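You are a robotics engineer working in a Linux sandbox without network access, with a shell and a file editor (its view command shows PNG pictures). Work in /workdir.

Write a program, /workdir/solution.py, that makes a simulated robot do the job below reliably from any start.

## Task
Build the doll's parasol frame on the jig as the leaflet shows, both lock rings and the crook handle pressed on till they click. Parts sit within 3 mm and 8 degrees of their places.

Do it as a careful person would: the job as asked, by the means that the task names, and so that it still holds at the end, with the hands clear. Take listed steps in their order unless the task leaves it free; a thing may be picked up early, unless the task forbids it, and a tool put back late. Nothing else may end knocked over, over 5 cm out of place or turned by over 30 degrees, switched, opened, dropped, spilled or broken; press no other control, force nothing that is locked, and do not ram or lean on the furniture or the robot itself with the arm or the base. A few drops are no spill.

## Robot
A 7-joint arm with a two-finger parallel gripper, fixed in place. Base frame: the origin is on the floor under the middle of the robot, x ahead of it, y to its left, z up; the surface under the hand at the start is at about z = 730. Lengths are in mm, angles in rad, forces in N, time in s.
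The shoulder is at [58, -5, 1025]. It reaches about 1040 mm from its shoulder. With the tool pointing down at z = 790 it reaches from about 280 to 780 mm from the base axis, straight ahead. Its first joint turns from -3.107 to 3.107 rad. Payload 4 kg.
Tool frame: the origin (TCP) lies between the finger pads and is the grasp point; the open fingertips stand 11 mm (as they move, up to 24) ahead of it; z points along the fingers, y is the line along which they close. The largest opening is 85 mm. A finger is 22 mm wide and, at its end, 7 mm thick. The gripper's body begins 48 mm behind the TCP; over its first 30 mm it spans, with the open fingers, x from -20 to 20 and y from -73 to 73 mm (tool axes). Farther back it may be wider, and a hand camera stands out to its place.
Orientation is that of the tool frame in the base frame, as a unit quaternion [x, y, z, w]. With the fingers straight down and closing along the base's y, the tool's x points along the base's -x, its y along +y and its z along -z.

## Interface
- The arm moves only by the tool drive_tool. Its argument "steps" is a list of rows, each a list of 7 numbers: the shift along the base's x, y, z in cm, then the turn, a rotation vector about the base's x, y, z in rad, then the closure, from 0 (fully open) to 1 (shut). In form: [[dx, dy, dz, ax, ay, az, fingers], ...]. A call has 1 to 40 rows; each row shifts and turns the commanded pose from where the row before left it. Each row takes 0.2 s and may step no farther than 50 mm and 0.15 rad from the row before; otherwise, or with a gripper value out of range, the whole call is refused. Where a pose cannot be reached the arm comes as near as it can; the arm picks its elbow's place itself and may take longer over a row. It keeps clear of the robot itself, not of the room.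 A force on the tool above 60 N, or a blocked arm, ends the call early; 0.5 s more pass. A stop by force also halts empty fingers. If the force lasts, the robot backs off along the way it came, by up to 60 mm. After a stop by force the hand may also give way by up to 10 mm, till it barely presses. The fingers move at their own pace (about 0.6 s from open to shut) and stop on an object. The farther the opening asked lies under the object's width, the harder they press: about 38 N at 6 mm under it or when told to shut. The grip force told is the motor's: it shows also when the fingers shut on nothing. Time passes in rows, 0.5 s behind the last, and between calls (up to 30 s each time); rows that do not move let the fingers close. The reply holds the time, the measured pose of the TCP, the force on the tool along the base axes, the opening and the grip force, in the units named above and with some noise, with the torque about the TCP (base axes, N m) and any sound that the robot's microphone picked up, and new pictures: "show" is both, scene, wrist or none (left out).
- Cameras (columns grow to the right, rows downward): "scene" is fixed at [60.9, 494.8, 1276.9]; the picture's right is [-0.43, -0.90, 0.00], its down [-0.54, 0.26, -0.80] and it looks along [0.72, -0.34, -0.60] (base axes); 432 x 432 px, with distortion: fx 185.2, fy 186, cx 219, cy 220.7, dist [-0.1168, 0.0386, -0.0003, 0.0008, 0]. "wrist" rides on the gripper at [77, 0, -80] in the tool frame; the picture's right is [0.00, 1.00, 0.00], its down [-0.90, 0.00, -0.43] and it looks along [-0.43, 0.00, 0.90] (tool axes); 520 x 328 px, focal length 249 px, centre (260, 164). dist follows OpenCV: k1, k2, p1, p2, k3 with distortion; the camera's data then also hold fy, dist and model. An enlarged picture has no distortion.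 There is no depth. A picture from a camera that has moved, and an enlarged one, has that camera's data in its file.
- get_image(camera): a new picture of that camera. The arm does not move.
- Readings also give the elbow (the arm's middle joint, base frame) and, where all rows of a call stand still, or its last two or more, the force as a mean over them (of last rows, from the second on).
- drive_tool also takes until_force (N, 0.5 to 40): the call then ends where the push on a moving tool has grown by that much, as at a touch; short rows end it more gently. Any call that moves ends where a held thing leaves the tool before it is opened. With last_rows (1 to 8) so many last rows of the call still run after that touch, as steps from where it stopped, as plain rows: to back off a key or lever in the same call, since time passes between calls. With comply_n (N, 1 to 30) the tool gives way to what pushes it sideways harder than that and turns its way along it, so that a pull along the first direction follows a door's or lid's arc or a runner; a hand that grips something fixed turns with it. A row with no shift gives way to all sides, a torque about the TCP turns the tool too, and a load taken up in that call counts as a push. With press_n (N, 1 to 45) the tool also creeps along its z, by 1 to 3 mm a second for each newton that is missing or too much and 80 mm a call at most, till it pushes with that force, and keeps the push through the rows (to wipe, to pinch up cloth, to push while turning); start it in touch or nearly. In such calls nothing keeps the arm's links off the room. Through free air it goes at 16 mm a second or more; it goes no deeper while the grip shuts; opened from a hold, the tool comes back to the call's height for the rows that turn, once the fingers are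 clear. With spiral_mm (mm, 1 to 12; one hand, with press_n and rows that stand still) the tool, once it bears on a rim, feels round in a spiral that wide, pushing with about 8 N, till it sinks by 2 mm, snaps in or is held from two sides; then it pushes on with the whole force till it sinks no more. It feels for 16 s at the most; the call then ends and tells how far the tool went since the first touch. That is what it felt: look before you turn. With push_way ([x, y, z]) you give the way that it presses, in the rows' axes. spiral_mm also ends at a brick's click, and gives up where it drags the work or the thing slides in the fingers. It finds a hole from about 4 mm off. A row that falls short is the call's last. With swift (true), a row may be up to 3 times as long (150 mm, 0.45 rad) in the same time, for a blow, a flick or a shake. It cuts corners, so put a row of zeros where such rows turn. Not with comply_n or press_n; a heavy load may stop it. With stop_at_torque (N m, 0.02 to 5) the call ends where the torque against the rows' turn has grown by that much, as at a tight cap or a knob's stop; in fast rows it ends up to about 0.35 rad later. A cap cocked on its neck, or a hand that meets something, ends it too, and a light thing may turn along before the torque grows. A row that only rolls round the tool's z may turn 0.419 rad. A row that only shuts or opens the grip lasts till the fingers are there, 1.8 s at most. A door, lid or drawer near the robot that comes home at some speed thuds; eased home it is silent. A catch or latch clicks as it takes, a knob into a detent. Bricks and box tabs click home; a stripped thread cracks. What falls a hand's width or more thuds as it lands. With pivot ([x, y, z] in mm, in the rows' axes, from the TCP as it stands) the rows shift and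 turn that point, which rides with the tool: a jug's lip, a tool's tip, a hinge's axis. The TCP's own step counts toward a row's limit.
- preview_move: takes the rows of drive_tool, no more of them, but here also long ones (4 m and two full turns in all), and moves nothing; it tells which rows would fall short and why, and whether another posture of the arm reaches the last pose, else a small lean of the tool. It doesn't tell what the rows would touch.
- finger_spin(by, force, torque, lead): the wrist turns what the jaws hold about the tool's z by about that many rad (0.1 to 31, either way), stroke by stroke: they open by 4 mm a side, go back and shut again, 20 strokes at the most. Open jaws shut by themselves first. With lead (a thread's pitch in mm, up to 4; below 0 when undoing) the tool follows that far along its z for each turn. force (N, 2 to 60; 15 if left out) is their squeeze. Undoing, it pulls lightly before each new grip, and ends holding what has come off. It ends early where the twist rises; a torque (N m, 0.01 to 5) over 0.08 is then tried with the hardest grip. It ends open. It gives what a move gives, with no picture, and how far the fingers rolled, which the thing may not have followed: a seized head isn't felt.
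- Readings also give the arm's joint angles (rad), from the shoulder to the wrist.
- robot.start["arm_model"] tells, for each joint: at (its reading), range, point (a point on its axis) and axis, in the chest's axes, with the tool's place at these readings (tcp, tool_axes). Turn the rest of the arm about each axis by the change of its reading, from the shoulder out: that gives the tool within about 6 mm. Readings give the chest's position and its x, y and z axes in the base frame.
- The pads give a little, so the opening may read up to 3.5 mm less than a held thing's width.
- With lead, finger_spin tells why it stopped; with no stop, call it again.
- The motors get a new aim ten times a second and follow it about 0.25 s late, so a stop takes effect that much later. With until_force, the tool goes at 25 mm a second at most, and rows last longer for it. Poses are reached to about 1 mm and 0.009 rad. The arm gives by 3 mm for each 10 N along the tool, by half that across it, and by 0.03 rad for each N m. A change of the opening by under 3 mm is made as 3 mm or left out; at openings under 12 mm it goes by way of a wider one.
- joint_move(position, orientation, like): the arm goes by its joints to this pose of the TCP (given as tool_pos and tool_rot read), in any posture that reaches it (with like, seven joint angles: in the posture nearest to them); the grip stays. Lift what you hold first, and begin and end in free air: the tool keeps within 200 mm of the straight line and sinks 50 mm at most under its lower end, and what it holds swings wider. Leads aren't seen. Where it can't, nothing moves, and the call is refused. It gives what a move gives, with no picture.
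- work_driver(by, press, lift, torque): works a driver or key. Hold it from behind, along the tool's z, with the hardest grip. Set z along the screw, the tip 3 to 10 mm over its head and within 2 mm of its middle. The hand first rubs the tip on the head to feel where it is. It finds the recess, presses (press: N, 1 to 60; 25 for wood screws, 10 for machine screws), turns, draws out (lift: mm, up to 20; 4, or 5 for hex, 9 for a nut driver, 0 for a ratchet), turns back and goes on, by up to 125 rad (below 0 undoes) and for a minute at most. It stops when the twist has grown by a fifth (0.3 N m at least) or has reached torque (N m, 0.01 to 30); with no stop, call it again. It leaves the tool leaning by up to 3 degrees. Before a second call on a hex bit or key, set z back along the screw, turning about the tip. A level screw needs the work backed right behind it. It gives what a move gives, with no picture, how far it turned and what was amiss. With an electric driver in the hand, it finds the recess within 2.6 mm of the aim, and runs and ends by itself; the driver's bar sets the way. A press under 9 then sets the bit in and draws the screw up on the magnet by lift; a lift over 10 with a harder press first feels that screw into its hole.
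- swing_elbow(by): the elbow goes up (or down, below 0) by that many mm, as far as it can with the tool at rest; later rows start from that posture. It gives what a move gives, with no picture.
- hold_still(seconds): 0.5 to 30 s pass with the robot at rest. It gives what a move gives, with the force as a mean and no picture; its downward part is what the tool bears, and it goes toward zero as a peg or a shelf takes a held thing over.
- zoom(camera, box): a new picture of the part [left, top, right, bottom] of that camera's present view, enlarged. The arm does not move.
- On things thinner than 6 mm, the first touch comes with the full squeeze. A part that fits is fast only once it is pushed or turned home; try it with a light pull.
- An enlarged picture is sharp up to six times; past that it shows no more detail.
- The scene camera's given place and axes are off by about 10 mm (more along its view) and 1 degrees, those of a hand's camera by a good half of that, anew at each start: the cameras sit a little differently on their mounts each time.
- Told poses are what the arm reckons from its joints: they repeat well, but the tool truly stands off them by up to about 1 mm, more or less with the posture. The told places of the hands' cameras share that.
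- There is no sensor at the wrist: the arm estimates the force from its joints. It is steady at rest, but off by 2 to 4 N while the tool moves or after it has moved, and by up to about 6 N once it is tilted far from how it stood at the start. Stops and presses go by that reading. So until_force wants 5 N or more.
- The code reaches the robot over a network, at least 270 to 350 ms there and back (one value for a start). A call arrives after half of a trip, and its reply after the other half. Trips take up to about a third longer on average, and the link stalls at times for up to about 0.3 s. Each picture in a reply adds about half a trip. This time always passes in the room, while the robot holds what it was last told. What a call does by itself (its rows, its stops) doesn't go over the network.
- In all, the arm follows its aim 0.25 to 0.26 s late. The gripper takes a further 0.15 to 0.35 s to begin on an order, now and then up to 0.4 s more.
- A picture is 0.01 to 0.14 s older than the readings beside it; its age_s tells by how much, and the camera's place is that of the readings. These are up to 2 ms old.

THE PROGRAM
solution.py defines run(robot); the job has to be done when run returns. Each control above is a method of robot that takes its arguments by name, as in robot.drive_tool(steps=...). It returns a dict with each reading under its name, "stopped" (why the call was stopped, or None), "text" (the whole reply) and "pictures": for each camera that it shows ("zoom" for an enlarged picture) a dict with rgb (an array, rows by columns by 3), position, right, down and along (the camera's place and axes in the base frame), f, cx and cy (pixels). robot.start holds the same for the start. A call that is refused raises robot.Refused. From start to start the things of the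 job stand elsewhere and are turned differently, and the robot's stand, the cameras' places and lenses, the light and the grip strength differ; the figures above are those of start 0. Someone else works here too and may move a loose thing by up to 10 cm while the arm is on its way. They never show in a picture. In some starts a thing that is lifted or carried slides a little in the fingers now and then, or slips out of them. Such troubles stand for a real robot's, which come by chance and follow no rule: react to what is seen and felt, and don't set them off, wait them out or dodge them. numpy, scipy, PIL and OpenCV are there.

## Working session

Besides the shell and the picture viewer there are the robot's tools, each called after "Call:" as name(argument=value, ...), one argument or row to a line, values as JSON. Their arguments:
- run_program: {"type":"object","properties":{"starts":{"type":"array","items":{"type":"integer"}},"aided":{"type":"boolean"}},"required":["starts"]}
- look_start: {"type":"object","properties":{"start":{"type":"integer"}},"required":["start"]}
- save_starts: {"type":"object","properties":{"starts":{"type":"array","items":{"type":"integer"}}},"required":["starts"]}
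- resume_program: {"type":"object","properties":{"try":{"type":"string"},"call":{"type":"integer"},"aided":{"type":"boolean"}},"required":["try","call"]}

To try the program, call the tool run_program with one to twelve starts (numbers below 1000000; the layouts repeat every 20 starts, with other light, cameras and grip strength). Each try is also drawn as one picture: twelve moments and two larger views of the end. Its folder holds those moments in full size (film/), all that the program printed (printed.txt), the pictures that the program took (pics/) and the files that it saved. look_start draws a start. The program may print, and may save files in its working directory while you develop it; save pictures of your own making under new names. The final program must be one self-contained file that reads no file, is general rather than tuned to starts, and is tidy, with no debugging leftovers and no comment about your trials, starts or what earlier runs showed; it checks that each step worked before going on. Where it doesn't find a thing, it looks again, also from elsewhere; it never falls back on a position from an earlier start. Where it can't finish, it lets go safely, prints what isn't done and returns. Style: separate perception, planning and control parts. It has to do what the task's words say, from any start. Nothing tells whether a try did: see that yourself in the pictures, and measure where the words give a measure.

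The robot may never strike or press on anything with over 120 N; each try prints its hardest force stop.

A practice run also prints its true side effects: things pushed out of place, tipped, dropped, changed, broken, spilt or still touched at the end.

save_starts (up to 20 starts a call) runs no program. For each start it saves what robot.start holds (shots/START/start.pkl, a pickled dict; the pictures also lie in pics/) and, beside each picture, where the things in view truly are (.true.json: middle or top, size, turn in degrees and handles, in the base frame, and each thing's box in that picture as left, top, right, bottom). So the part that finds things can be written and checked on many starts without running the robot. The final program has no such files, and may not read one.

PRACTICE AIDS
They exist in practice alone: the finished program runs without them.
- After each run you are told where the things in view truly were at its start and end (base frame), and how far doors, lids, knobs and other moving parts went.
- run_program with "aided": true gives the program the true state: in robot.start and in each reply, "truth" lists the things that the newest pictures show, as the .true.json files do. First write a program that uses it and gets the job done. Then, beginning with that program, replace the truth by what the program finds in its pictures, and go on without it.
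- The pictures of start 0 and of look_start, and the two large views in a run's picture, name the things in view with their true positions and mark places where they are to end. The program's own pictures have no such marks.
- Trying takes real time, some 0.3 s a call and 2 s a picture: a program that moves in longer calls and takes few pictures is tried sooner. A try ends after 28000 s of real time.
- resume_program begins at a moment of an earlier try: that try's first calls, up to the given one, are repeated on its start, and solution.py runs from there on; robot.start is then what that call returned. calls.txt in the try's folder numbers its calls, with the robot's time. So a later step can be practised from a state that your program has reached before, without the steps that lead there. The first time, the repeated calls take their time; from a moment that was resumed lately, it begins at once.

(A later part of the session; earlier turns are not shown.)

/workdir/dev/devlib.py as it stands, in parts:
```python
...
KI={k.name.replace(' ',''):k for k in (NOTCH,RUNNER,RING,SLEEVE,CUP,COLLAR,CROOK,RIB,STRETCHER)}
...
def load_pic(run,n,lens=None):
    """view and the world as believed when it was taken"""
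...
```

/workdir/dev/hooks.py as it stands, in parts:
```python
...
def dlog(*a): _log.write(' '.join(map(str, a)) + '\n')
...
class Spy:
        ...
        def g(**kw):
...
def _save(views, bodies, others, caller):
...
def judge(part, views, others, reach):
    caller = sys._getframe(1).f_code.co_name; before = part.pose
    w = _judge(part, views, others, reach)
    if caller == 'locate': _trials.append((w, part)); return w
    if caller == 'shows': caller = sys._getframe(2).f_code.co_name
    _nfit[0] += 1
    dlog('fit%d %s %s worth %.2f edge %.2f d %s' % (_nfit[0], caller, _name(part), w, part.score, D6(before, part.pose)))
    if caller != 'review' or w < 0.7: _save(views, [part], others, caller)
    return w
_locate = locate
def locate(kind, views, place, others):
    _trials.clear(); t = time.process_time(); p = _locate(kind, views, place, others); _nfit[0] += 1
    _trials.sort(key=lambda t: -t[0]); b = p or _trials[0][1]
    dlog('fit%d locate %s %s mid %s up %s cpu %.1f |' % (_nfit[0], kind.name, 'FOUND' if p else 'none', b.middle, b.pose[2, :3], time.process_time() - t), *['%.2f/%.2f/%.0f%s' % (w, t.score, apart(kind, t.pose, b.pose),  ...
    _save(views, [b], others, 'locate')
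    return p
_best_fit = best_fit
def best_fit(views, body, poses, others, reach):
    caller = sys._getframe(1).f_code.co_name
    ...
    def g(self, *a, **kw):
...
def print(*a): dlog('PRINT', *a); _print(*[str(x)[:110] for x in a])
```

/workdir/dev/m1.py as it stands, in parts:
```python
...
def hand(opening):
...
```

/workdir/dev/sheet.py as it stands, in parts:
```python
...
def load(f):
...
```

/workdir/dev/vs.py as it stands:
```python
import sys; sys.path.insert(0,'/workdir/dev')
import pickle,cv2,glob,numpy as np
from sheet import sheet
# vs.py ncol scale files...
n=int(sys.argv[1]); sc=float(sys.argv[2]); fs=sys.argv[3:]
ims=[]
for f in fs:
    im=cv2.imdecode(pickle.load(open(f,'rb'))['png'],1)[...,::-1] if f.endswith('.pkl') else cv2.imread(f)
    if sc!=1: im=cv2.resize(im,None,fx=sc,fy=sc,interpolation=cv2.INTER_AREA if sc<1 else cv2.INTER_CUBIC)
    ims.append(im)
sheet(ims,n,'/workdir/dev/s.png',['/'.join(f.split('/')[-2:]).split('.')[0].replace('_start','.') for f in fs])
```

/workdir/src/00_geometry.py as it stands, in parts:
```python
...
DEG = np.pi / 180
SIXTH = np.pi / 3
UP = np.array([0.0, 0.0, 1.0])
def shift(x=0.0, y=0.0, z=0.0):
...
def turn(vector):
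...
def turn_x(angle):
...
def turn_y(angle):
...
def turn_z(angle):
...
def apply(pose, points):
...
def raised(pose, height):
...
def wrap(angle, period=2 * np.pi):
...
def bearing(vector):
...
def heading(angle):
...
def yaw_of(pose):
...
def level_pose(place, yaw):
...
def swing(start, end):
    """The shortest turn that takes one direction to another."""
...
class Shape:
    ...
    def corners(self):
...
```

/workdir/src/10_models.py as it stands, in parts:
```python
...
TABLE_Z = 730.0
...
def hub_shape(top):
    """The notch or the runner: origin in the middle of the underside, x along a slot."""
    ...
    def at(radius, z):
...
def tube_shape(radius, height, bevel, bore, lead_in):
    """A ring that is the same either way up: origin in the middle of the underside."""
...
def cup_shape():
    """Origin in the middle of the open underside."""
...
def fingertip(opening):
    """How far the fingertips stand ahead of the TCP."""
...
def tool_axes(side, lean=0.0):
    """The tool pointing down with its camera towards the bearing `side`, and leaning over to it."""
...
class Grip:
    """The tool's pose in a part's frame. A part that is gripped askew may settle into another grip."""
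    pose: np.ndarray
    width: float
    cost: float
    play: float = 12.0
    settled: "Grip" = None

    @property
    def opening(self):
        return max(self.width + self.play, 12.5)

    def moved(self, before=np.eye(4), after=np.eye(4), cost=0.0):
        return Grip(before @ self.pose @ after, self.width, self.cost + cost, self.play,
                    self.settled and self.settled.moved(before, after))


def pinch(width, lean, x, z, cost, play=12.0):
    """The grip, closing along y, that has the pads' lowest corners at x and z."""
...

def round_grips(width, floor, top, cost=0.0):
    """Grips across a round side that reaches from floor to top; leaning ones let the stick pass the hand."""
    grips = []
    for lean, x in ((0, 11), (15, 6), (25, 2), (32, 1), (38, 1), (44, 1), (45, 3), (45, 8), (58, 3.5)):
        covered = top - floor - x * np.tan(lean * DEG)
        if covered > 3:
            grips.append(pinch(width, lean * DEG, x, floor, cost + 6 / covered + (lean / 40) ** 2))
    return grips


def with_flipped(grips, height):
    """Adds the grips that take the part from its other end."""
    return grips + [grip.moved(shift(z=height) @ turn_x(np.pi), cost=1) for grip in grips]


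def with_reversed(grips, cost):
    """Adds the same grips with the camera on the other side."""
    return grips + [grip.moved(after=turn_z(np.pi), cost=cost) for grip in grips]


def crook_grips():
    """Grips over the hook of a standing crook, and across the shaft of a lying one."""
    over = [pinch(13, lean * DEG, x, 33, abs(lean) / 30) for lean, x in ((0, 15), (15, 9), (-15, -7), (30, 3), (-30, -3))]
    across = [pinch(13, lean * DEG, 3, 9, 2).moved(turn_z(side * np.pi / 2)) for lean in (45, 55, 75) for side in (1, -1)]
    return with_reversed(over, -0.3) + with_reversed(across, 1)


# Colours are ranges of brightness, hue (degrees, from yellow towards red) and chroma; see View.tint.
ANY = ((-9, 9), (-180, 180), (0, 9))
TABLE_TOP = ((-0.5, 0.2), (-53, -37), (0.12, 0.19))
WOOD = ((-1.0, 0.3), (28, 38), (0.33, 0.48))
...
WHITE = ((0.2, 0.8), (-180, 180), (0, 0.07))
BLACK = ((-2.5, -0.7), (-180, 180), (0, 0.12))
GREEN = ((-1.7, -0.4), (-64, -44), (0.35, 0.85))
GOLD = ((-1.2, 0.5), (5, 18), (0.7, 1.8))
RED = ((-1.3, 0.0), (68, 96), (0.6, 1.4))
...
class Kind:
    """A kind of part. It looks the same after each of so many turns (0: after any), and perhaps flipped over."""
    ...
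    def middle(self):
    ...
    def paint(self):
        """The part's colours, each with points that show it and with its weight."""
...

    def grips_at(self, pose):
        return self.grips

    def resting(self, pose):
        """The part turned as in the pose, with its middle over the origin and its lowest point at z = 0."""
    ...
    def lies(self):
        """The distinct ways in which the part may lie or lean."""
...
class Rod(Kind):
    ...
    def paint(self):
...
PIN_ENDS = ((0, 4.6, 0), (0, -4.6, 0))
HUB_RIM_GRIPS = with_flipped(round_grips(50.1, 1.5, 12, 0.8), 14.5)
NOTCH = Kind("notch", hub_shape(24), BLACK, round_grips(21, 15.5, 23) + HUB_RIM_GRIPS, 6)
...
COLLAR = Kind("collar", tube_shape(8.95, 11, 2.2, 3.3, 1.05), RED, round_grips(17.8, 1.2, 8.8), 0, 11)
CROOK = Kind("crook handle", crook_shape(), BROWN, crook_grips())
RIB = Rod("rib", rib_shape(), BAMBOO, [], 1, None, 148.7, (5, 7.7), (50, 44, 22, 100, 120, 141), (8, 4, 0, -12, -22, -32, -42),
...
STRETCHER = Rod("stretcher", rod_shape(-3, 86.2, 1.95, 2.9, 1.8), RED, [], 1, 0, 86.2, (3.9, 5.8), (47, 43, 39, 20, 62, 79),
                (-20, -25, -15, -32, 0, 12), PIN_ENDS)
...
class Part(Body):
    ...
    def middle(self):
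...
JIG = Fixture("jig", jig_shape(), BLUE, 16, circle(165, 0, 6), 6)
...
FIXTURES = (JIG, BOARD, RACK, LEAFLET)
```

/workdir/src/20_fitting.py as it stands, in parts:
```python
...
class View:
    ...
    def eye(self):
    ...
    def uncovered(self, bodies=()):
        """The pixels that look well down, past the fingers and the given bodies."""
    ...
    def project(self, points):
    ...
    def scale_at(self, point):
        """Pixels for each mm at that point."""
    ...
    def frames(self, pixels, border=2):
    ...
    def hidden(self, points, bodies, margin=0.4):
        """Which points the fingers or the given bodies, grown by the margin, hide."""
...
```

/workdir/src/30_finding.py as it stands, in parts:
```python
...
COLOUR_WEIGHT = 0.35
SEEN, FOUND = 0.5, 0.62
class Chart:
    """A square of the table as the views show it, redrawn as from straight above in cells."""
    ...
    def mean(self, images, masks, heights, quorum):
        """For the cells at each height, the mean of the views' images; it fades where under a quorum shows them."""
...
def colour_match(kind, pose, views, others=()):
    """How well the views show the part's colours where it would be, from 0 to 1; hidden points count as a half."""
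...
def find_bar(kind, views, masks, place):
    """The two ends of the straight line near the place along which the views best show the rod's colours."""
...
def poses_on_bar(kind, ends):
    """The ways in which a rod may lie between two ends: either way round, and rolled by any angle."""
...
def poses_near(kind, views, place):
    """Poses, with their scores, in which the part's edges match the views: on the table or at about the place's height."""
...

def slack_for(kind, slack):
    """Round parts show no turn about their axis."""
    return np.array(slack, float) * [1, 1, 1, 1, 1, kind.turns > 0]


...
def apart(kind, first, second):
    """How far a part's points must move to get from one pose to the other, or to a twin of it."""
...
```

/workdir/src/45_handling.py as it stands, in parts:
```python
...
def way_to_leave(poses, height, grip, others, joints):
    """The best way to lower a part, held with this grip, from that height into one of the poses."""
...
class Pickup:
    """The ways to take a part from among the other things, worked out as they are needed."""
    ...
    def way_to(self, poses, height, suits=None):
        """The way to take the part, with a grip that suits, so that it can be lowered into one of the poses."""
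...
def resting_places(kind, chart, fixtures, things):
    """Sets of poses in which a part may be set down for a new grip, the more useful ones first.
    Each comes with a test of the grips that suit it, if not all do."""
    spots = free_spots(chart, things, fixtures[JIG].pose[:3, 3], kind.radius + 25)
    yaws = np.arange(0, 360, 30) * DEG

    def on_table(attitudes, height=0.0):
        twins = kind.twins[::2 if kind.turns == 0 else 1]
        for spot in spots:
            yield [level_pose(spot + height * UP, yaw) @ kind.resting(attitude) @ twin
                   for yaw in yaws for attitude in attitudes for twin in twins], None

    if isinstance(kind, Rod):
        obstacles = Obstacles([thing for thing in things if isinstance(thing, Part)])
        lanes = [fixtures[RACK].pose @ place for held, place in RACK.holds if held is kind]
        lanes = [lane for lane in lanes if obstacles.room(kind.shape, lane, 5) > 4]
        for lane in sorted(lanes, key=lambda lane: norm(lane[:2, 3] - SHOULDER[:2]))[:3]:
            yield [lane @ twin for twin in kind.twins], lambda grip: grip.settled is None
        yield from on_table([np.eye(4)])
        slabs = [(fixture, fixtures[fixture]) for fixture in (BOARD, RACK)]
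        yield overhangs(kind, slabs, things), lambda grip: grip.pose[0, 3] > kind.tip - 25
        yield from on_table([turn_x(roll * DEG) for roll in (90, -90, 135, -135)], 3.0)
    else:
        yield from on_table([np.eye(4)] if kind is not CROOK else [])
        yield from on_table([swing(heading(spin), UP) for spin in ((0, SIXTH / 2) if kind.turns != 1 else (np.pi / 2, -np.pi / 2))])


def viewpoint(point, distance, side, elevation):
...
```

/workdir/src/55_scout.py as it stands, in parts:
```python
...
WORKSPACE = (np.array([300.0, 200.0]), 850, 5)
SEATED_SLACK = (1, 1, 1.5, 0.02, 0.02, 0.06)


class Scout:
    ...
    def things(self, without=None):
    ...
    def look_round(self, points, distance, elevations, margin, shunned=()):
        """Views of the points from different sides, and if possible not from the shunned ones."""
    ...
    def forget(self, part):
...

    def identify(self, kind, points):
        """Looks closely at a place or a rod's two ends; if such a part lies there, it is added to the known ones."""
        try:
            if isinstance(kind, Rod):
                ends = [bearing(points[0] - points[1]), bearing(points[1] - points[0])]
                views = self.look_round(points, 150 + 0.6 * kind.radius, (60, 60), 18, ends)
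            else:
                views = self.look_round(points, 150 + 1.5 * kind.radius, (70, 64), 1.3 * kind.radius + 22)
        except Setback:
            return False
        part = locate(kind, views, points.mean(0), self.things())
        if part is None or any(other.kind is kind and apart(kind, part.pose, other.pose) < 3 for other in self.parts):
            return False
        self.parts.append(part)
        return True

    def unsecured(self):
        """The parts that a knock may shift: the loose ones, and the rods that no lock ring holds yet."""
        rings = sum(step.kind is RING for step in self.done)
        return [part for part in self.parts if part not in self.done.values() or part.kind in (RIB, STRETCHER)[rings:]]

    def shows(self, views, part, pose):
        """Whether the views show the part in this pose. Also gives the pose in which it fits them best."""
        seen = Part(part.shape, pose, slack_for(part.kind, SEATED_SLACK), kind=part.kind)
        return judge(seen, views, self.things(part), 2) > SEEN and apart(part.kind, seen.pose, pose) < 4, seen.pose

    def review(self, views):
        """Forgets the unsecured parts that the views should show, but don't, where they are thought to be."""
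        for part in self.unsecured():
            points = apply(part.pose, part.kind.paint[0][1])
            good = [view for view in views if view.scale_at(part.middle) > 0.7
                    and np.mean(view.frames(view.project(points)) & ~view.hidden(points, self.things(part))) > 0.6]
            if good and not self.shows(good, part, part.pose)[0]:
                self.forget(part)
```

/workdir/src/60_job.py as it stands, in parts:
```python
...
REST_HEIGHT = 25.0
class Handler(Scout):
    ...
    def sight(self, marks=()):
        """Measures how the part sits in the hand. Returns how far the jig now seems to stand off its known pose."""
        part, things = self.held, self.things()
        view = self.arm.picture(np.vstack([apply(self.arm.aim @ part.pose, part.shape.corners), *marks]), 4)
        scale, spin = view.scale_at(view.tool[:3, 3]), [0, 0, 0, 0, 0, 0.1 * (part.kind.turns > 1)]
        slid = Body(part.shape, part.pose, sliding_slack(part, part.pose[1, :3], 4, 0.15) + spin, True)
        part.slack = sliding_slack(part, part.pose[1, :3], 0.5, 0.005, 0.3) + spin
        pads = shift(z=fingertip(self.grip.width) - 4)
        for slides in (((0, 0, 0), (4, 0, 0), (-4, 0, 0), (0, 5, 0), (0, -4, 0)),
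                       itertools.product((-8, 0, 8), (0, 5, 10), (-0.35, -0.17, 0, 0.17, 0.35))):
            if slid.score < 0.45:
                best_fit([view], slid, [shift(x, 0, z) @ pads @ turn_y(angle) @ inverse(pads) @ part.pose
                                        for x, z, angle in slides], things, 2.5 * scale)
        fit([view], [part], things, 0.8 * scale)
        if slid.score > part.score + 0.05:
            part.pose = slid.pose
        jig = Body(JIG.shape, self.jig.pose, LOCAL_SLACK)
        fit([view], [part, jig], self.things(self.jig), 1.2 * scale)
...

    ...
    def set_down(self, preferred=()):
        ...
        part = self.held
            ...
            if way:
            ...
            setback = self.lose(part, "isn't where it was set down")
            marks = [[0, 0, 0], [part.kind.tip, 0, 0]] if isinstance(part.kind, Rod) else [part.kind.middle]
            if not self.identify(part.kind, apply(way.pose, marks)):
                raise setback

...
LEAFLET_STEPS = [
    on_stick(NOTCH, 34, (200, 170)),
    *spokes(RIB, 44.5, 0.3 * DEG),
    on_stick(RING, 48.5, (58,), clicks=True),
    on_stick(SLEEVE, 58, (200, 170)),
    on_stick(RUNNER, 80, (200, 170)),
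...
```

```bash
cd /workdir && sed -n '676,800p' runs/021_start3/log.txt | grep -v "^  best" | sed 's/  */ /g; s/\[ /[/g' | cut -c1-170 | grep -v "^ #.*zoom\|^ #.*get_image" | head -90
```

```text
>> advance ========== 19 crook handle
>> take crook handle at [683. 308. 774.] up [-0.06 0. 1. ] w 13.0 at [4. 0. 58.] z [0. -0. -1.] cost -0.3 waycost 0.7
 #381 931.4s drive_tool10 up-6 pos [673.8 317.1 837. ] F [-0.6 1.5 -1.1] w 24.8 
 pic103 #382 zoom 3.3 view-aim [-0.81 -0.7 -0.36] q [0.42 1.17 -0.1 0.55 0.03 1.45 1.89]
fit122 take crookhandle worth 0.86 edge 0.75 d [-0.64 0.17 -0.73 -0.07 0.73 0.02]
 #383 933.3s drive_tool2 up-0 pos [674.5 318.1 837.4] F [-1.1 0.9 -1.1] w 24.8 
 #384 935.9s drive_tool9 up-5 {'until_force': 8.0} pos [674.5 317.5 799.7] F [-0.3 1.3 -0.8] w 24.8 
 #385 937.4s drive_tool1 up0 pos [674.8 317.7 799.8] F [0.3 1.8 -1.3] w 13.1 
 #386 939.5s drive_tool6 up38 pos [675.3 317.5 838. ] F [-1.9 -0.6 -1.2] w 0.0 stopped in row 6: the held thing left the tool 
!! take: the arm stopped on its way: stopped in row 6: the held thing left the tool; the commanded pose is now the measured one
PRINT Setback: the arm stopped on its way: stopped in row 6: the held thing left the tool; the commanded pose is now the measured one
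>> recover 
>> forget crook handle [-14. -0. 25.]
 #387 941.3s drive_tool5 up30 pos [675.1 317.4 867.7] F [-0.4 0.3 -2.5] w 0.0 
 #388 943.9s drive_tool8 up74 pos [676. 308.8 941.8] F [-3.4 1.2 -1.2] w 0.0 
 pic104 #389 zoom 1.0 view-aim [-1.03 -0.38 -0.38] q [0.44 0.98 -0.18 0.64 0.21 1.45 2.6 ]
 #390 953.6s drive_tool40 up0 pos [662.8 279.5 942. ] F [-1.9 0. -1.6] w 0.0 
 #391 955.2s drive_tool3 up-0 pos [685.6 290.4 942. ] F [-0.9 -0.2 -3.3] w 0.0 
 pic105 #392 zoom 1.0 view-aim [1.09 0.55 0.16] q [0.48 1.01 0.46 0.6 -0.56 1.54 -1.8 ]
 #393 959.5s drive_tool14 up-0 pos [657.6 310. 939.7] F [-0.9 2.5 -0.9] w 0.0 
 pic106 #394 zoom 1.0 view-aim [0.34 -0.35 0.36] q [0.62 0.94 0.39 0.74 -0.28 1.42 -0.37]
>> identify crook handle [[657.0, 297.0, 748.0]]
 #395 962.1s drive_tool4 up-11 pos [645.5 302.3 874.8] F [-0.4 -0.6 -1. ] w 0.0 
 pic107 #396 zoom 2.1 view-aim [0.72 0.4 0.07] q [0.54 1.09 0.36 0.63 -0.38 1.55 -0.58]
 #397 966.5s drive_tool14 up1 pos [658. 297.9 874.9] F [-0.2 0.8 -1. ] w 0.0 
 pic108 #398 zoom 2.1 view-aim [0.55 0.3 -1.02] q [0.63 0.95 0.58 1.03 -0.69 1.21 -1.88]
fit123 locate crook handle FOUND mid [648.32 310.59 756.7 ] up [0.44 0.89 -0.15] cpu 16.3 | 0.87/0.66/0* 0.82/0.57/12 0.77/0.53/15 0.77/0.50/21 0.74/0.47/19 0.74/0.49/9
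>> advance ========== 19 crook handle
>> forget crook handle [648. 311. 757.]
!! advance: the crook handle lies where it can't be gripped
PRINT Setback: the crook handle lies where it can't be gripped
>> recover 
 #399 985.2s drive_tool5 up30 pos [657.8 297.2 904.5] F [-1.9 2. -3.2] w 0.0 
 #400 986.8s drive_tool3 up37 pos [646.7 304.6 941.1] F [-0.5 1.3 -2.1] w 0.0 
 pic109 #401 zoom 1.0 view-aim [-0.45 0. -0.79] q [0.66 0.93 0.64 0.83 -0.59 1.46 -2.03]
 #402 996.6s drive_tool40 up0 pos [630.1 314.8 941.6] F [-1.5 1.7 -0.1] w 0.0 
 #403 998.1s drive_tool3 up-0 pos [629.7 315. 941.1] F [-1.3 -1.2 -2.3] w 0.0 
 pic110 #404 zoom 1.0 view-aim [0.28 -1.24 0.35] q [0.53 0.82 -0.08 0.97 0.2 1.24 2.25]
 #405 1002.4s drive_tool14 up-0 pos [641.7 284.2 940.5] F [0. 2.4 -2.9] w 0.0 
 pic111 #406 zoom 1.0 view-aim [0.39 -0.58 -0.02] q [0.47 0.86 0.14 0.87 -0.18 1.36 0.95]
>> identify crook handle [[657.0, 296.0, 748.0]]
 #407 1005.4s drive_tool6 up-6 pos [661.1 284.1 874. ] F [-2.8 1.6 -2.1] w 0.0 
 pic112 #408 zoom 2.1 view-aim [0.16 0.3 -0.44] q [0.52 1.03 0.11 0.72 0. 1.41 1.37]
 #409 1009.8s drive_tool14 up1 pos [657.8 296.2 876.3] F [-2.2 0.9 -0.5] w 0.0 
 pic113 #410 zoom 2.1 view-aim [0.21 0.34 0.71] q [0.36 0.87 -0.25 1.12 0.29 0.98 2.76]
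fit124 locate crook handle FOUND mid [648.56 310.07 757.47] up [0.44 0.88 -0.2 ] cpu 15.1 | 0.86/0.65/0* 0.77/0.54/3 0.76/0.48/22 0.75/0.52/15 0.74/0.46/17 0.72/0.49/20
>> advance ========== 19 crook handle
>> forget crook handle [649. 310. 757.]
!! advance: the crook handle lies where it can't be gripped
PRINT Setback: the crook handle lies where it can't be gripped
>> recover 
 #411 1027.3s drive_tool5 up30 pos [657.8 296.1 906.3] F [-1.5 -0.1 0.5] w 0.0 
 #412 1028.8s drive_tool3 up37 pos [641.5 309. 941.9] F [0.3 0.4 -1. ] w 0.0 
 pic114 #413 zoom 1.0 view-aim [-0.87 0.28 -0.53] q [0.4 0.87 -0.28 0.89 0.26 1.31 2.78]
 #414 1038.6s drive_tool40 up0 pos [655.5 291.2 941.8] F [-1.6 1.3 -1.2] w 0.0 
 #415 1040.1s drive_tool3 up-0 pos [656.5 290.9 942. ] F [-1.4 0.2 -0.8] w 0.0 
 pic115 #416 zoom 1.0 view-aim [1.65 -0.75 0.19] q [0.5 0.96 0.44 0.7 -0.53 1.54 -1.53]
 #417 1044.4s drive_tool14 up-0 pos [623. 303.5 940.6] F [-2.1 0.5 -0.6] w 0.0 
 pic116 #418 zoom 1.0 view-aim [0.42 -0.45 0.13] q [0.62 0.82 0.27 0.97 -0.19 1.29 -0.13]
>> identify crook handle [[658.0, 295.0, 748.0]]
 #419 1047.5s drive_tool6 up-6 pos [646.9 299.4 875.1] F [-1.3 0.5 -1.9] w 0.0 
 pic117 #420 zoom 2.1 view-aim [0.92 -0.39 0.24] q [0.52 1.08 0.31 0.63 -0.34 1.54 -0.59]
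 #421 1051.7s drive_tool14 up1 pos [657.7 295.6 874.9] F [-1.1 0.3 -0.9] w 0.0 
 pic118 #422 zoom 2.1 view-aim [-0.37 0.24 -0.75] q [0.61 0.94 0.55 1.03 -0.66 1.21 -1.89]
fit125 locate crook handle FOUND mid [648.79 312.13 753.07] up [0.22 0.97 -0.11] cpu 15.7 | 0.82/0.56/0* 0.81/0.56/9 0.80/0.56/6 0.80/0.62/16 0.77/0.54/22 0.77/0.48/17
>> advance ========== 19 crook handle
>> take crook handle at [649. 312. 753.] up [0.22 0.97 -0.11] w 13.0 at [-0. 24. 26.] z [-0. -0.97 -0.26] cost 2.0 waycost 1.0
 #423 1075.7s drive_tool33 up-1 pos [620.7 298.4 808.7] F [-0.6 0.4 -0.5] w 24.8 
 pic119 #424 zoom 3.5 view-aim [-1.01 0.85 -1.46] q [-0.01 1.04 -0.63 1.23 0.16 0.87 1.81]
fit126 take crookhandle worth 0.75 edge 0.59 d [1.24 0.52 0.97 0.61 -1.74 1.25]
 #425 1077.7s drive_tool2 up1 pos [620.6 296.5 810.1] F [0.9 -0.4 -1.2] w 24.8 
 #426 1080.4s drive_tool9 up-5 {'until_force': 8.0} pos [628.9 301.5 772.8] F [-1.7 1.5 -1.8] w 24.8 
 #427 1081.8s drive_tool1 up0 pos [629. 301.4 772.7] F [-1.6 1.6 -1.7] w 13.1 
 #428 1083.8s drive_tool6 up38 pos [628.5 301.6 811.2] F [-2.6 1. -2.8] w 13.1 
>> set_down 
 #429 1087.1s drive_tool11 up-1 pos [637. 76.8 785.1] F [-2.3 1.5 -2.6] w 13.1 
 pic120 #430 zoom 2.9 view-aim [-0.82 0.04 -0.5 ] q [-0.21 0.96 -0.39 1.32 0.07 0.9 1.51]
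fit127 sight crookhandle 0.55 d [-0.18 1.4 -0.37 -0.07 0.66 0.22] jig 0.00 d [0. 0. 0. 0. 0. 0.]
 in hand off grip [-0.45 2.11 -0.08 0.53 0.96 1.03]
 #431 1089.3s drive_tool2 up0 pos [637.4 77.2 785.3] F [-0.7 0.6 -1. ] w 13.1 
 #432 1091.8s drive_tool8 up-5 {'until_force': 8.0} pos [638.1 77.1 759.3] F [-4.6 -1.5 4. ] w 13.1 
<< lower ended 0.7 []
>> release at [637. 102. 736.] up [0. 1. 0.] tool z [-0.01 0.25 -0.97]
 #433 1093.0s drive_tool2 up3 pos [638.1 77.1 759.4] F [-2.6 -1.1 -1.1] w 13.1 
 #434 1094.5s drive_tool1 up0 pos [638.1 77.1 759.3] F [-2.9 -1.2 -1.4] w 25.2 
 #435 1096.3s drive_tool5 up38 pos [638.8 77.2 797.6] F [-1.6 0. -3.3] w 25.2 
>> forget crook handle [655. 70. 736.]
>> identify crook handle [[655.0, 70.0, 736.0]]
 #436 1098.4s drive_tool5 up66 pos [659. 58.3 863.9] F [-2.7 1.9 -2.3] w 25.2 
 pic121 #437 zoom 2.1 view-aim [0.06 0.32 0.36] q [0.02 0.85 -0.26 1.18 0.33 1.14 1.49]
```

```bash
cd /workdir && ls runs/021_start3/ | grep "^f12[3-6]\|^f036\|^f037\|^f046"; python3 dev/vs.py 3 1 runs/021_start3/f123a* runs/021_start3/f123b* runs/021_start3/f125a* runs/021_start3/f125b* runs/021_start3/f037a* runs/021_start3/f037b*; python3 - <<'EOF'
import pickle
d=pickle.load(open('/workdir/runs/021_start3/v108.pkl','rb'))
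print([t for t in d['truth'] if 'crook' in str(t)])
EOF
```

```text
f036a_locate_rib.jpg
f036b_locate_rib.jpg
f037a_locate_rib.jpg
f037b_locate_rib.jpg
f046a_locate_rib.jpg
f046b_locate_rib.jpg
f123a_locate_crookhandle.jpg
f123b_locate_crookhandle.jpg
f124a_locate_crookhandle.jpg
f124b_locate_crookhandle.jpg
f125a_locate_crookhandle.jpg
f125b_locate_crookhandle.jpg
f126_take_crookhandle.jpg
[]
```

View /workdir/dev/s.png

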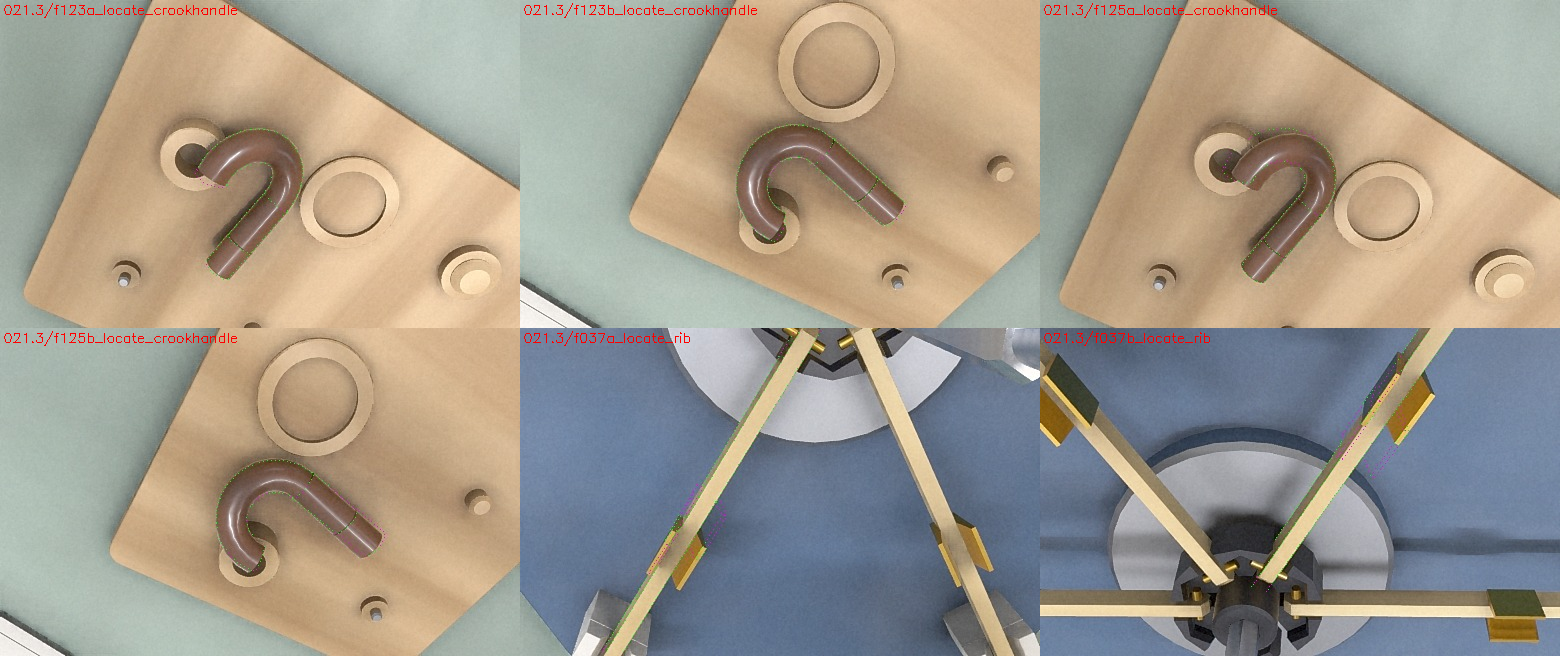

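```bash
cd /workdir && python3 - <<'EOF'
import re
def sub(f,a,b,n=1):
    s=open(f).read(); assert s.count(a)>=1,(f,a); open(f,'w').write(s.replace(a,b) if n==0 else s.replace(a,b,n))
M='src/10_models.py'
s=open(M).read()
i=s.index('def round_grips'); j=s.index('def with_flipped')
s=s[:i]+'''def round_grips(width, floor, top, cost=0.0):
    """Grips across a round side that reaches from floor to top; leaning ones let the stick pass the hand."""
    grips = []
    for lean, x in ((0, 11), (15, 6), (25, 2), (32, 1), (38, 1), (44, 1), (45, 3), (45, 8)):
        covered = top - floor - x * np.tan(lean * DEG)
        if covered > 3:
            grips.append(pinch(width, lean * DEG, x, floor, cost + 6 / covered + (lean / 40) ** 2))
    return grips


def side_grips(width, z, leans, cost):
    """Grips across a round side at z that keep the pads off a floor on which that side lies."""
    grips = []
    for lean in np.array(leans) * DEG:
        depth = min((width / 2 - 0.9 - 11 * abs(np.cos(lean))) / np.sin(lean), 6)
        grips.append(Grip(shift(z=z) @ tool_axes(0, lean) @ shift(z=depth - fingertip(width)), width, cost))
    return with_reversed(grips, 0.3)


'''+s[j:]
i=s.index('def crook_grips'); j=s.index('# Colours are ranges')
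s=s[:i]+'''def crook_grips():
    """Grips over the hook, and across the shaft from any side."""
    over = [pinch(13, lean * DEG, x, 33, abs(lean) / 30) for lean, x in ((0, 15), (15, 9), (-15, -7), (30, 3), (-30, -3))]
    over += [over[0].moved(shift(18, 0, 41) @ turn_y(angle * DEG) @ shift(-18, 0, -41), cost=4) for angle in (-90, -45, 45, 90)]
    slanting = [pinch(13, lean * DEG, 22 * np.cos(lean * DEG) - 5.6, 2, 2) for lean in (45, 52)]
    across = with_reversed(slanting, 0.3) + side_grips(13, 13, (70, 90, 110), 4)
    return with_reversed(over, -0.3) + [grip.moved(turn_z(spin)) for grip in across for spin in np.arange(0, 360, 15) * DEG]


'''+s[j:]
i=s.index('HUB_RIM_GRIPS ='); j=s.index('CROOK = Kind')
s=s[:i]+'''LYING = (60, 75, 90)
HUB_RIM_GRIPS = with_flipped(round_grips(50.1, 1.5, 12, 0.8) + side_grips(50.1, 7, LYING, 4), 14.5)
NOTCH = Kind("notch", hub_shape(24), BLACK, round_grips(21, 15.5, 23) + HUB_RIM_GRIPS, 6)
RUNNER = Kind("runner", hub_shape(44), GREEN, round_grips(21, 22, 43) + side_grips(21, 33, LYING, 4) + HUB_RIM_GRIPS, 6)
RING = Kind("lock ring", tube_shape(25, 8, 1, 10.75, 1.4), WHITE, round_grips(50, 1.2, 7) + side_grips(50, 4, LYING, 4), 0, 8)
SLEEVE = Kind("sleeve", tube_shape(8.8, 22, 0.5, 5.35, 1.15), GOLD, round_grips(17.6, 4, 21.5) + side_grips(17.6, 13, LYING, 4), 0, 22)
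CUP = Kind("tip cup", cup_shape(), GOLD,
           with_flipped(round_grips(30, 1.5, 12.5) + side_grips(30, 6.5, LYING, 4), 13) + round_grips(30, 4, 12.5), 0)
COLLAR = Kind("collar", tube_shape(8.95, 11, 2.2, 3.3, 1.05), RED, round_grips(17.8, 1.2, 8.8) + side_grips(17.8, 5.5, LYING, 4), 0, 11)
'''+s[j:]
s=s.replace('ANY = ((-9, 9), (-180, 180), (0, 9))\n','')
open(M,'w').write(s)

H='src/45_handling.py'
sub(H,'''    else:
        yield from on_table([np.eye(4)] if kind is not CROOK else [])
        yield from on_table([swing(heading(spin), UP) for spin in ((0, SIXTH / 2) if kind.turns != 1 else (np.pi / 2, -np.pi / 2))])
''','''    elif kind is CROOK:
        for height in (0.0, 6.0):
            yield from on_table([turn_x(np.pi / 2), turn_x(-np.pi / 2)], height)
        yield from on_table([turn_x(roll * DEG) @ turn_z(spin * DEG) for roll in (90, -90) for spin in (50, -50)], 4.0)
    else:
        safe_tilt = 0.6 * np.arctan2(kind.shape.corners[:, 0].max(), kind.middle[2])
        for tilt, height in ((0, 0.0), (0, 6.0), (safe_tilt, 5.0), (np.pi / 2, 0.0)):
            yield from on_table([turn_y(-tilt), turn_x(tilt)][:1 + (kind.turns > 0 and tilt > 0)], height)
''')

F='src/30_finding.py'
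s=open(F).read()
i=s.index('def locate'); j=s.index('def slack_for')
s=s[:i]+'''def best_trial(kind, poses, views, others):
    """The part fitted from the best of these poses, and how well it agrees with the views."""
    slack = slack_for(kind, (3, 2, 2, 0.25, 0.03, 0.03) if isinstance(kind, Rod) else (4, 4, 4, 0.12, 0.12, 0.12))
    results = []
    for pose in poses:
        trial = Part(kind.shape, pose, slack, kind=kind)
        worth = judge(trial, views, others, 2.5)
        sunk = max(TABLE_Z - apply(trial.pose, kind.shape.corners)[:, 2].min(), 0)
        trial.pose = raised(trial.pose, sunk)
        results.append((trial, worth - 0.02 * sunk ** 2))
    return max(results, key=lambda result: result[1] + 0.01 * result[0].evidence)


def mistakable(kind):
    """Sets of moves, in the part's frame, to poses that may be mistaken for the true one."""
    def about_middle(vector):
        return shift(*kind.middle) @ turn(vector) @ shift(*-kind.middle)

    if isinstance(kind, Rod):
        slides = [shift(x) for x in np.arange(-24, 25, 4)]
        rolls = [turn_x(roll * DEG) for roll in range(0, 360 if kind.flip_height is None else 180, 30)]
        return slides + [about_middle(np.pi * UP) @ slide for slide in slides], rolls, slides[5:8]
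    tilts = [about_middle(angle * DEG * axis) for angle in (-14, 14) for axis in np.eye(3)[:2 + (kind.turns > 0)]]
    flips = [about_middle([np.pi, 0, 0])] * (kind.flip_height is None)
    return [np.eye(4), *flips, *tilts], [np.eye(4), *tilts]


def polish(part, views, others):
    """The part in the pose near its present one that agrees best with the views; None if they don't show it."""
    for moves in mistakable(part.kind):
        part, worth = best_trial(part.kind, [part.pose @ move for move in moves], views, others)
    return part if worth > FOUND else None


def locate(kind, views, place, others):
    """The part as the close views show it near this place, lying in any way; None if they don't show it."""
    if isinstance(kind, Rod):
        masks = [view.uncovered([other for other in others if isinstance(other, Part)]) for view in views]
        matches = poses_on_bar(kind, find_bar(kind, views, masks, place))
    else:
        matches = poses_near(kind, views, place)
    poses = []
    for _, pose in sorted(matches, key=lambda match: -match[0] - COLOUR_WEIGHT * colour_match(kind, match[1], views)):
        if len(poses) < 10 and all(isinstance(kind, Rod) or apart(kind, pose, other) > 5 for other in poses):
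            poses.append(pose)
    part, worth = best_trial(kind, poses, views, others)
    return part if worth > SEEN else None


'''+s[j:]
open(F,'w').write(s)

S='src/55_scout.py'
s=open(S).read()
i=s.index('    def identify'); j=s.index('    def unsecured')
s=s[:i]+'''    def look_closely(self, kind, points, margin, count, earlier=()):
        """Close views of a part at these points (its middle, or a rod's two ends), from other sides than the earlier ones."""
        shunned = [bearing(view.eye - points.mean(0)) for view in earlier]
        if isinstance(kind, Rod):
            shunned += [bearing(points[0] - points[1]), bearing(points[1] - points[0])]
            return self.look_round(points, 150 + 0.6 * kind.radius, (60, 60)[:count], margin, shunned)
        return self.look_round(points, 150 + 1.5 * kind.radius, (70, 60)[-count:], 1.3 * kind.radius + margin, shunned)

    def identify(self, kind, points):
        """Looks closely at these points; if such a part lies there, it is added to the known ones."""
        try:
            views = self.look_closely(kind, points, 22, 2)
            part = locate(kind, views, points.mean(0), self.things())
            if part:
                views += self.look_closely(kind, apply(part.pose, kind.marks), 16, 1, views)
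                part = polish(part, views, self.things())
        except Setback:
            return False
        if part is None or any(other.kind is kind and apart(kind, part.pose, other.pose) < 3 for other in self.parts):
            return False
        self.parts.append(part)
        return True

'''+s[j:]
i=s.index('    def shows')
s=s[:i]+'''    def shows(self, views, part, pose):
        """Whether the views show the part in this pose. Also gives the pose in which it fits them best."""
        kind = part.kind
        seen = Part(part.shape, pose, slack_for(kind, (1, 1, 1.5, 0.02, 0.6 / kind.radius, 1.2 / kind.radius)), kind=kind)
        return judge(seen, views, self.things(part), 2) > SEEN and apart(kind, seen.pose, pose) < 4, seen.pose

    def review(self, views):
        """Forgets the unsecured parts that neither these views nor closer ones show where they are thought to be."""
        for part in self.unsecured():
            points = apply(part.pose, part.kind.paint[0][1])
            good = [view for view in views if view.scale_at(part.middle) > 0.7
                    and np.mean(view.frames(view.project(points)) & ~view.hidden(points, self.things(part))) > 0.6]
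            if good and not self.shows(good, part, part.pose)[0]:
                if not self.shows(self.look_closely(part.kind, apply(part.pose, part.kind.marks), 16, 2), part, part.pose)[0]:
                    self.forget(part)
'''
s=s.replace('SEATED_SLACK = (1, 1, 1.5, 0.02, 0.02, 0.06)\n','')
open(S,'w').write(s)

sub(M,'''    def grips_at(self, pose):
        return self.grips
''','''    @property
    def marks(self):
        """The points to look at."""
        return self.middle[None]

    def grips_at(self, pose):
        return self.grips
''')
sub(M,'''    def grips_at(self, pose):
        """Grips across the faces''','''    @property
    def marks(self):
        return np.array([[0, 0, 0], [self.tip, 0, 0]])

    def grips_at(self, pose):
        """Grips across the faces''')
J='src/60_job.py'
sub(J,'''            marks = [[0, 0, 0], [part.kind.tip, 0, 0]] if isinstance(part.kind, Rod) else [part.kind.middle]
            if not self.identify(part.kind, apply(way.pose, marks)):''','''            if not self.identify(part.kind, apply(way.pose, part.kind.marks)):''')
sub(J,'''        scale, spin = view.scale_at(view.tool[:3, 3]), [0, 0, 0, 0, 0, 0.1 * (part.kind.turns > 1)]''',
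'''        scale = view.scale_at(view.tool[:3, 3])
        spin = slack_for(part.kind, (0, 0, 0, 0, 0, 0 if isinstance(part.kind, Rod) else 0.1))''')

D='dev/hooks.py'
sub(D,"if caller == 'locate': _trials.append","if caller == 'best_trial': _trials.append")
sub(D,"_best_fit = best_fit\n",'''_polish = polish
def polish(part, views, others):
    _trials.clear(); t = time.process_time(); p = _polish(part, views, others); _nfit[0] += 1
    _trials.sort(key=lambda t: -t[0]); b = p or _trials[0][1]
    dlog('fit%d polish %s %s mid %s up %s moved %.0f cpu %.1f |' % (_nfit[0], part.kind.name, 'FOUND' if p else 'none', b.middle, b.pose[2, :3], apart(b.kind, b.pose, part.pose), time.process_time() - t), *['%.2f/%.2f' % (w, t.score) for w, t in _trials[:1]], 'rival', *['%.2f/%.0f' % (w, apart(b.kind, t.pose, b.pose)) for w, t in _trials if apart(b.kind, t.pose, b.pose) > 3][:2])
    _save(views, [b], others, 'polish')
    return p
_best_fit = best_fit
''')
EOF
cat > dev/p2.py <<'EOF'
# offline planning test: sequence of regrasps from assorted lies
from devlib import *
run='021_start3'
v,W=load_pic(run,100); L=v.lens
chart=Chart([load_pic(run,k,L)[0] for k in range(1,12)],*WORKSPACE)
def world(n):
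    v,W=load_pic(run,n,L); fx={f:next(b for b in W if b.shape is f.shape) for f in FIXTURES}; return W,fx
q=np.array([0.4,0.9,0,0.9,0,1.3,1.5])
def chain(kind,pose,step,n):
    W,fx=world(n); W=[b for b in W if not b.in_hand and getattr(b,'kind',None) is not kind]
    goals=[fx[JIG].pose@step.place@t for t in kind.twins]; out=[]
    for k in range(4):
        part=Part(kind.shape,pose,kind=kind); t=time.process_time()
        pk=Pickup(part,W,q); way=pk.way_to(goals,step.height,lambda g:g.settled is None)
        if way: out.append('GOAL z%s c%.1f (%.0fs)'%(way.grip.pose[:3,2].round(1),way.grip.cost+way.cost,time.process_time()-t)); break
        for i,(poses,suits) in enumerate(resting_places(kind,chart,fx,W)):
            way=pk.way_to(poses,REST_HEIGHT,suits)
            if way: break
        else: out.append('STUCK (%.0fs)'%(time.process_time()-t)); break
        lv=way_to_leave(poses,REST_HEIGHT,way.grip,pk.others,way.joints); pose=lv.pose
        out.append('set%d up%s (%.0fs)'%(i,pose[2,:3].round(1),time.process_time()-t))
        # settle
        mid=apply(pose,kind.middle); z=pose[2,2]
        if isinstance(kind,Rod):
            roll=np.arctan2(-pose[2,1],pose[2,2]); 
            if abs(wrap(roll,np.pi/2))>0.1:
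                tgt=0 if abs(roll)<0.9 else np.pi if (abs(roll)>2.3 and kind is STRETCHER) else np.sign(roll)*np.pi/2
                low=apply(pose,kind.shape.corners)[:,2].min(); low=742 if low>738 else 730
                pose=shift(mid[0],mid[1],low)@kind.resting(turn_z(yaw_of(pose))@turn_x(tgt))
        elif kind is CROOK: pose=shift(mid[0],mid[1],730)@kind.resting(swing(pose[:3,1]*np.sign(pose[2,1]),UP)@pose)
        elif abs(z)>0.3: pose=shift(mid[0],mid[1],730)@kind.resting(swing(pose[:3,2]*np.sign(z),UP)@pose)
        elif kind in (NOTCH,RUNNER): pose=shift(mid[0],mid[1],730)@kind.resting(turn(np.cross(UP,pose[:3,2])*0.45*(kind is RUNNER))@pose)
        else: pose=shift(mid[0],mid[1],730)@kind.resting(pose)
    return out
S={s.kind:s for s in LEAFLET_STEPS[::-1]}
if __name__=='__main__':
  for name in sys.argv[1:]:
    kind=KI[name]; n={'notch':12,'rib':20,'lockring':60,'sleeve':66,'runner':69,'stretcher':73,'tipcup':96,'collar':99,'crookhandle':103}[name]
    atts={'crookhandle':[turn_x(np.pi/2),turn_x(-np.pi/2),turn_x(np.pi/2)@turn_z(-0.45)],'rib':[turn_x(a*DEG) for a in (0,90,-100,180,80)],'stretcher':[turn_x(a*DEG) for a in (0,90,30)]}.get(name,[turn_x(a*DEG) for a in (90,116,150,180)])
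    for att in atts:
        for yaw,place in ((0.3,(420,150)),(2.6,(300,250))):
            pose=level_pose([*place,730],yaw)@kind.resting(att)
            print(name,pose[2,:3].round(2),'yaw',yaw,' -> '.join(chain(kind,pose,S[kind],n)),flush=True)
EOF
cd dev && (timeout 500 python3 p2.py crookhandle collar sleeve > p2a.txt 2>&1 & timeout 500 python3 p2.py tipcup stretcher rib > p2b.txt 2>&1; wait); cat p2a.txt p2b.txt
```

```text
crookhandle [0. 1. 0.] yaw 0.3 set0 up[0. 1. 0.] (1s) -> set0 up[0. 1. 0.] (0s) -> set0 up[0. 1. 0.] (0s) -> set0 up[0. 1. 0.] (0s)
crookhandle [0. 1. 0.] yaw 2.6 set0 up[0. 1. 0.] (0s) -> set0 up[0. 1. 0.] (0s) -> set0 up[0. 1. 0.] (0s) -> set0 up[0. 1. 0.] (0s)
crookhandle [ 0. -1.  0.] yaw 0.3 GOAL z[ 0.   0.7 -0.7] c2.6 (0s)
crookhandle [ 0. -1.  0.] yaw 2.6 set0 up[ 0. -1.  0.] (0s) -> GOAL z[ 0.   0.7 -0.7] c2.6 (0s)
crookhandle [-0.43  0.9   0.  ] yaw 0.3 set0 up[0. 1. 0.] (1s) -> set0 up[0. 1. 0.] (0s) -> set0 up[0. 1. 0.] (0s) -> set0 up[0. 1. 0.] (0s)
crookhandle [-0.43  0.9   0.  ] yaw 2.6 set0 up[0. 1. 0.] (1s) -> set0 up[0. 1. 0.] (0s) -> set0 up[0. 1. 0.] (0s) -> set0 up[0. 1. 0.] (0s)
collar [0. 1. 0.] yaw 0.3 set6 up[0.6 0.  0.8] (6s) -> GOAL z[ 0. -0. -1.] c1.0 (0s)
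collar [0. 1. 0.] yaw 2.6 set6 up[0.6 0.  0.8] (7s) -> GOAL z[ 0. -0. -1.] c1.0 (0s)
collar [ 0.    0.9  -0.44] yaw 0.3 GOAL z[-0.7 -0.  -0.7] c2.7 (0s)
collar [ 0.    0.9  -0.44] yaw 2.6 set6 up[0.6 0.  0.8] (5s) -> GOAL z[ 0. -0. -1.] c1.0 (0s)
collar [ 0.    0.5  -0.87] yaw 0.3 GOAL z[-0.3 -0.  -1. ] c2.1 (0s)
collar [ 0.    0.5  -0.87] yaw 2.6 GOAL z[-0.4 -0.  -0.9] c2.0 (0s)
collar [ 0.  0. -1.] yaw 0.3 GOAL z[ 0. -0. -1.] c1.1 (0s)
collar [ 0.  0. -1.] yaw 2.6 GOAL z[ 0. -0. -1.] c1.1 (0s)
sleeve [0. 1. 0.] yaw 0.3 GOAL z[-0.7 -0.  -0.7] c2.2 (1s)
sleeve [0. 1. 0.] yaw 2.6 GOAL z[-0.9 -0.  -0.5] c4.5 (0s)
sleeve [ 0.    0.9  -0.44] yaw 0.3 GOAL z[-0.7 -0.  -0.7] c2.5 (4s)
sleeve [ 0.    0.9  -0.44] yaw 2.6 GOAL z[-0.7 -0.  -0.7] c4.1 (2s)
sleeve [ 0.    0.5  -0.87] yaw 0.3 GOAL z[-0.7 -0.  -0.7] c2.5 (5s)
sleeve [ 0.    0.5  -0.87] yaw 2.6 GOAL z[-0.7 -0.  -0.7] c2.2 (5s)
sleeve [ 0.  0. -1.] yaw 0.3 GOAL z[-0.6 -0.  -0.8] c1.5 (5s)
sleeve [ 0.  0. -1.] yaw 2.6 GOAL z[-0.6 -0.  -0.8] c1.6 (5s)
tipcup [0. 1. 0.] yaw 0.3 GOAL z[-0.7 -0.  -0.7] c2.3 (0s)
tipcup [0. 1. 0.] yaw 2.6 GOAL z[-0.9 -0.  -0.5] c4.5 (0s)
tipcup [ 0.    0.9  -0.44] yaw 0.3 GOAL z[-0.9 -0.  -0.5] c4.3 (0s)
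tipcup [ 0.    0.9  -0.44] yaw 2.6 set6 up[0.6 0.  0.8] (1s) -> GOAL z[ 0. -0. -1.] c0.8 (0s)
tipcup [ 0.    0.5  -0.87] yaw 0.3 set9 up[1. 0. 0.] (1s) -> GOAL z[-0.7 -0.  -0.7] c2.9 (0s)
tipcup [ 0.    0.5  -0.87] yaw 2.6 set9 up[1. 0. 0.] (1s) -> GOAL z[-0.9 -0.  -0.5] c6.2 (0s)
tipcup [ 0.  0. -1.] yaw 0.3 set9 up[1. 0. 0.] (1s) -> GOAL z[-0.7 -0.  -0.7] c2.9 (0s)
tipcup [ 0.  0. -1.] yaw 2.6 set9 up[1. 0. 0.] (1s) -> GOAL z[-0.9 -0.  -0.5] c4.9 (0s)
stretcher [0. 0. 1.] yaw 0.3 GOAL z[ 0.3 -0.  -1. ] c2.4 (0s)
stretcher [0. 0. 1.] yaw 2.6 GOAL z[ 0.3 -0.  -0.9] c1.9 (0s)
stretcher [0. 1. 0.] yaw 0.3 set6 up[0.  0.6 0.8] (3s) -> GOAL z[ 0.5 -0.  -0.8] c3.2 (1s)
stretcher [0. 1. 0.] yaw 2.6 set6 up[0.  0.6 0.8] (7s) -> GOAL z[ 0.5 -0.  -0.8] c3.2 (1s)
stretcher [0.   0.5  0.87] yaw 0.3 set6 up[0.  0.6 0.8] (4s) -> GOAL z[ 0.3 -0.  -0.9] c2.1 (0s)
stretcher [0.   0.5  0.87] yaw 2.6 set6 up[0.  0.6 0.8] (3s) -> GOAL z[ 0.3 -0.  -0.9] c1.8 (0s)
rib [0. 0. 1.] yaw 0.3 GOAL z[-0.1 -0.  -1. ] c1.9 (0s)
rib [0. 0. 1.] yaw 2.6 GOAL z[-0.1 -0.  -1. ] c1.9 (0s)
rib [0. 1. 0.] yaw 0.3 set7 up[0. 1. 0.] (0s) -> set6 up[0.  0.6 0.8] (5s) -> GOAL z[ 0.2 -0.  -1. ] c1.7 (0s)
rib [0. 1. 0.] yaw 2.6 set6 up[0.  0.6 0.8] (5s) -> GOAL z[ 0.4 -0.  -0.9] c2.2 (0s)
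rib [ 0.   -0.98 -0.17] yaw 0.3 set7 up[ 0. -1.  0.] (1s) -> set6 up[ 0.  -0.6  0.8] (5s) -> STUCK (0s)
rib [ 0.   -0.98 -0.17] yaw 2.6 set6 up[ 0.  -0.6  0.8] (8s) -> STUCK (0s)
rib [ 0.  0. -1.] yaw 0.3 set7 up[ 0.  -0.7 -0.7] (3s) -> set6 up[0.  0.6 0.8] (4s) -> GOAL z[-0.1 -0.  -1. ] c1.4 (0s)
rib [ 0.  0. -1.] yaw 2.6 STUCK (2s)
rib [0.   0.98 0.17] yaw 0.3 set7 up[0. 1. 0.] (1s) -> set6 up[0.  0.6 0.8] (4s) -> GOAL z[ 0.2 -0.  -1. ] c1.7 (0s)
rib [0.   0.98 0.17] yaw 2.6 set6 up[0.  0.6 0.8] (4s) -> GOAL z[-0.1 -0.  -1. ] c1.4 (0s)
```

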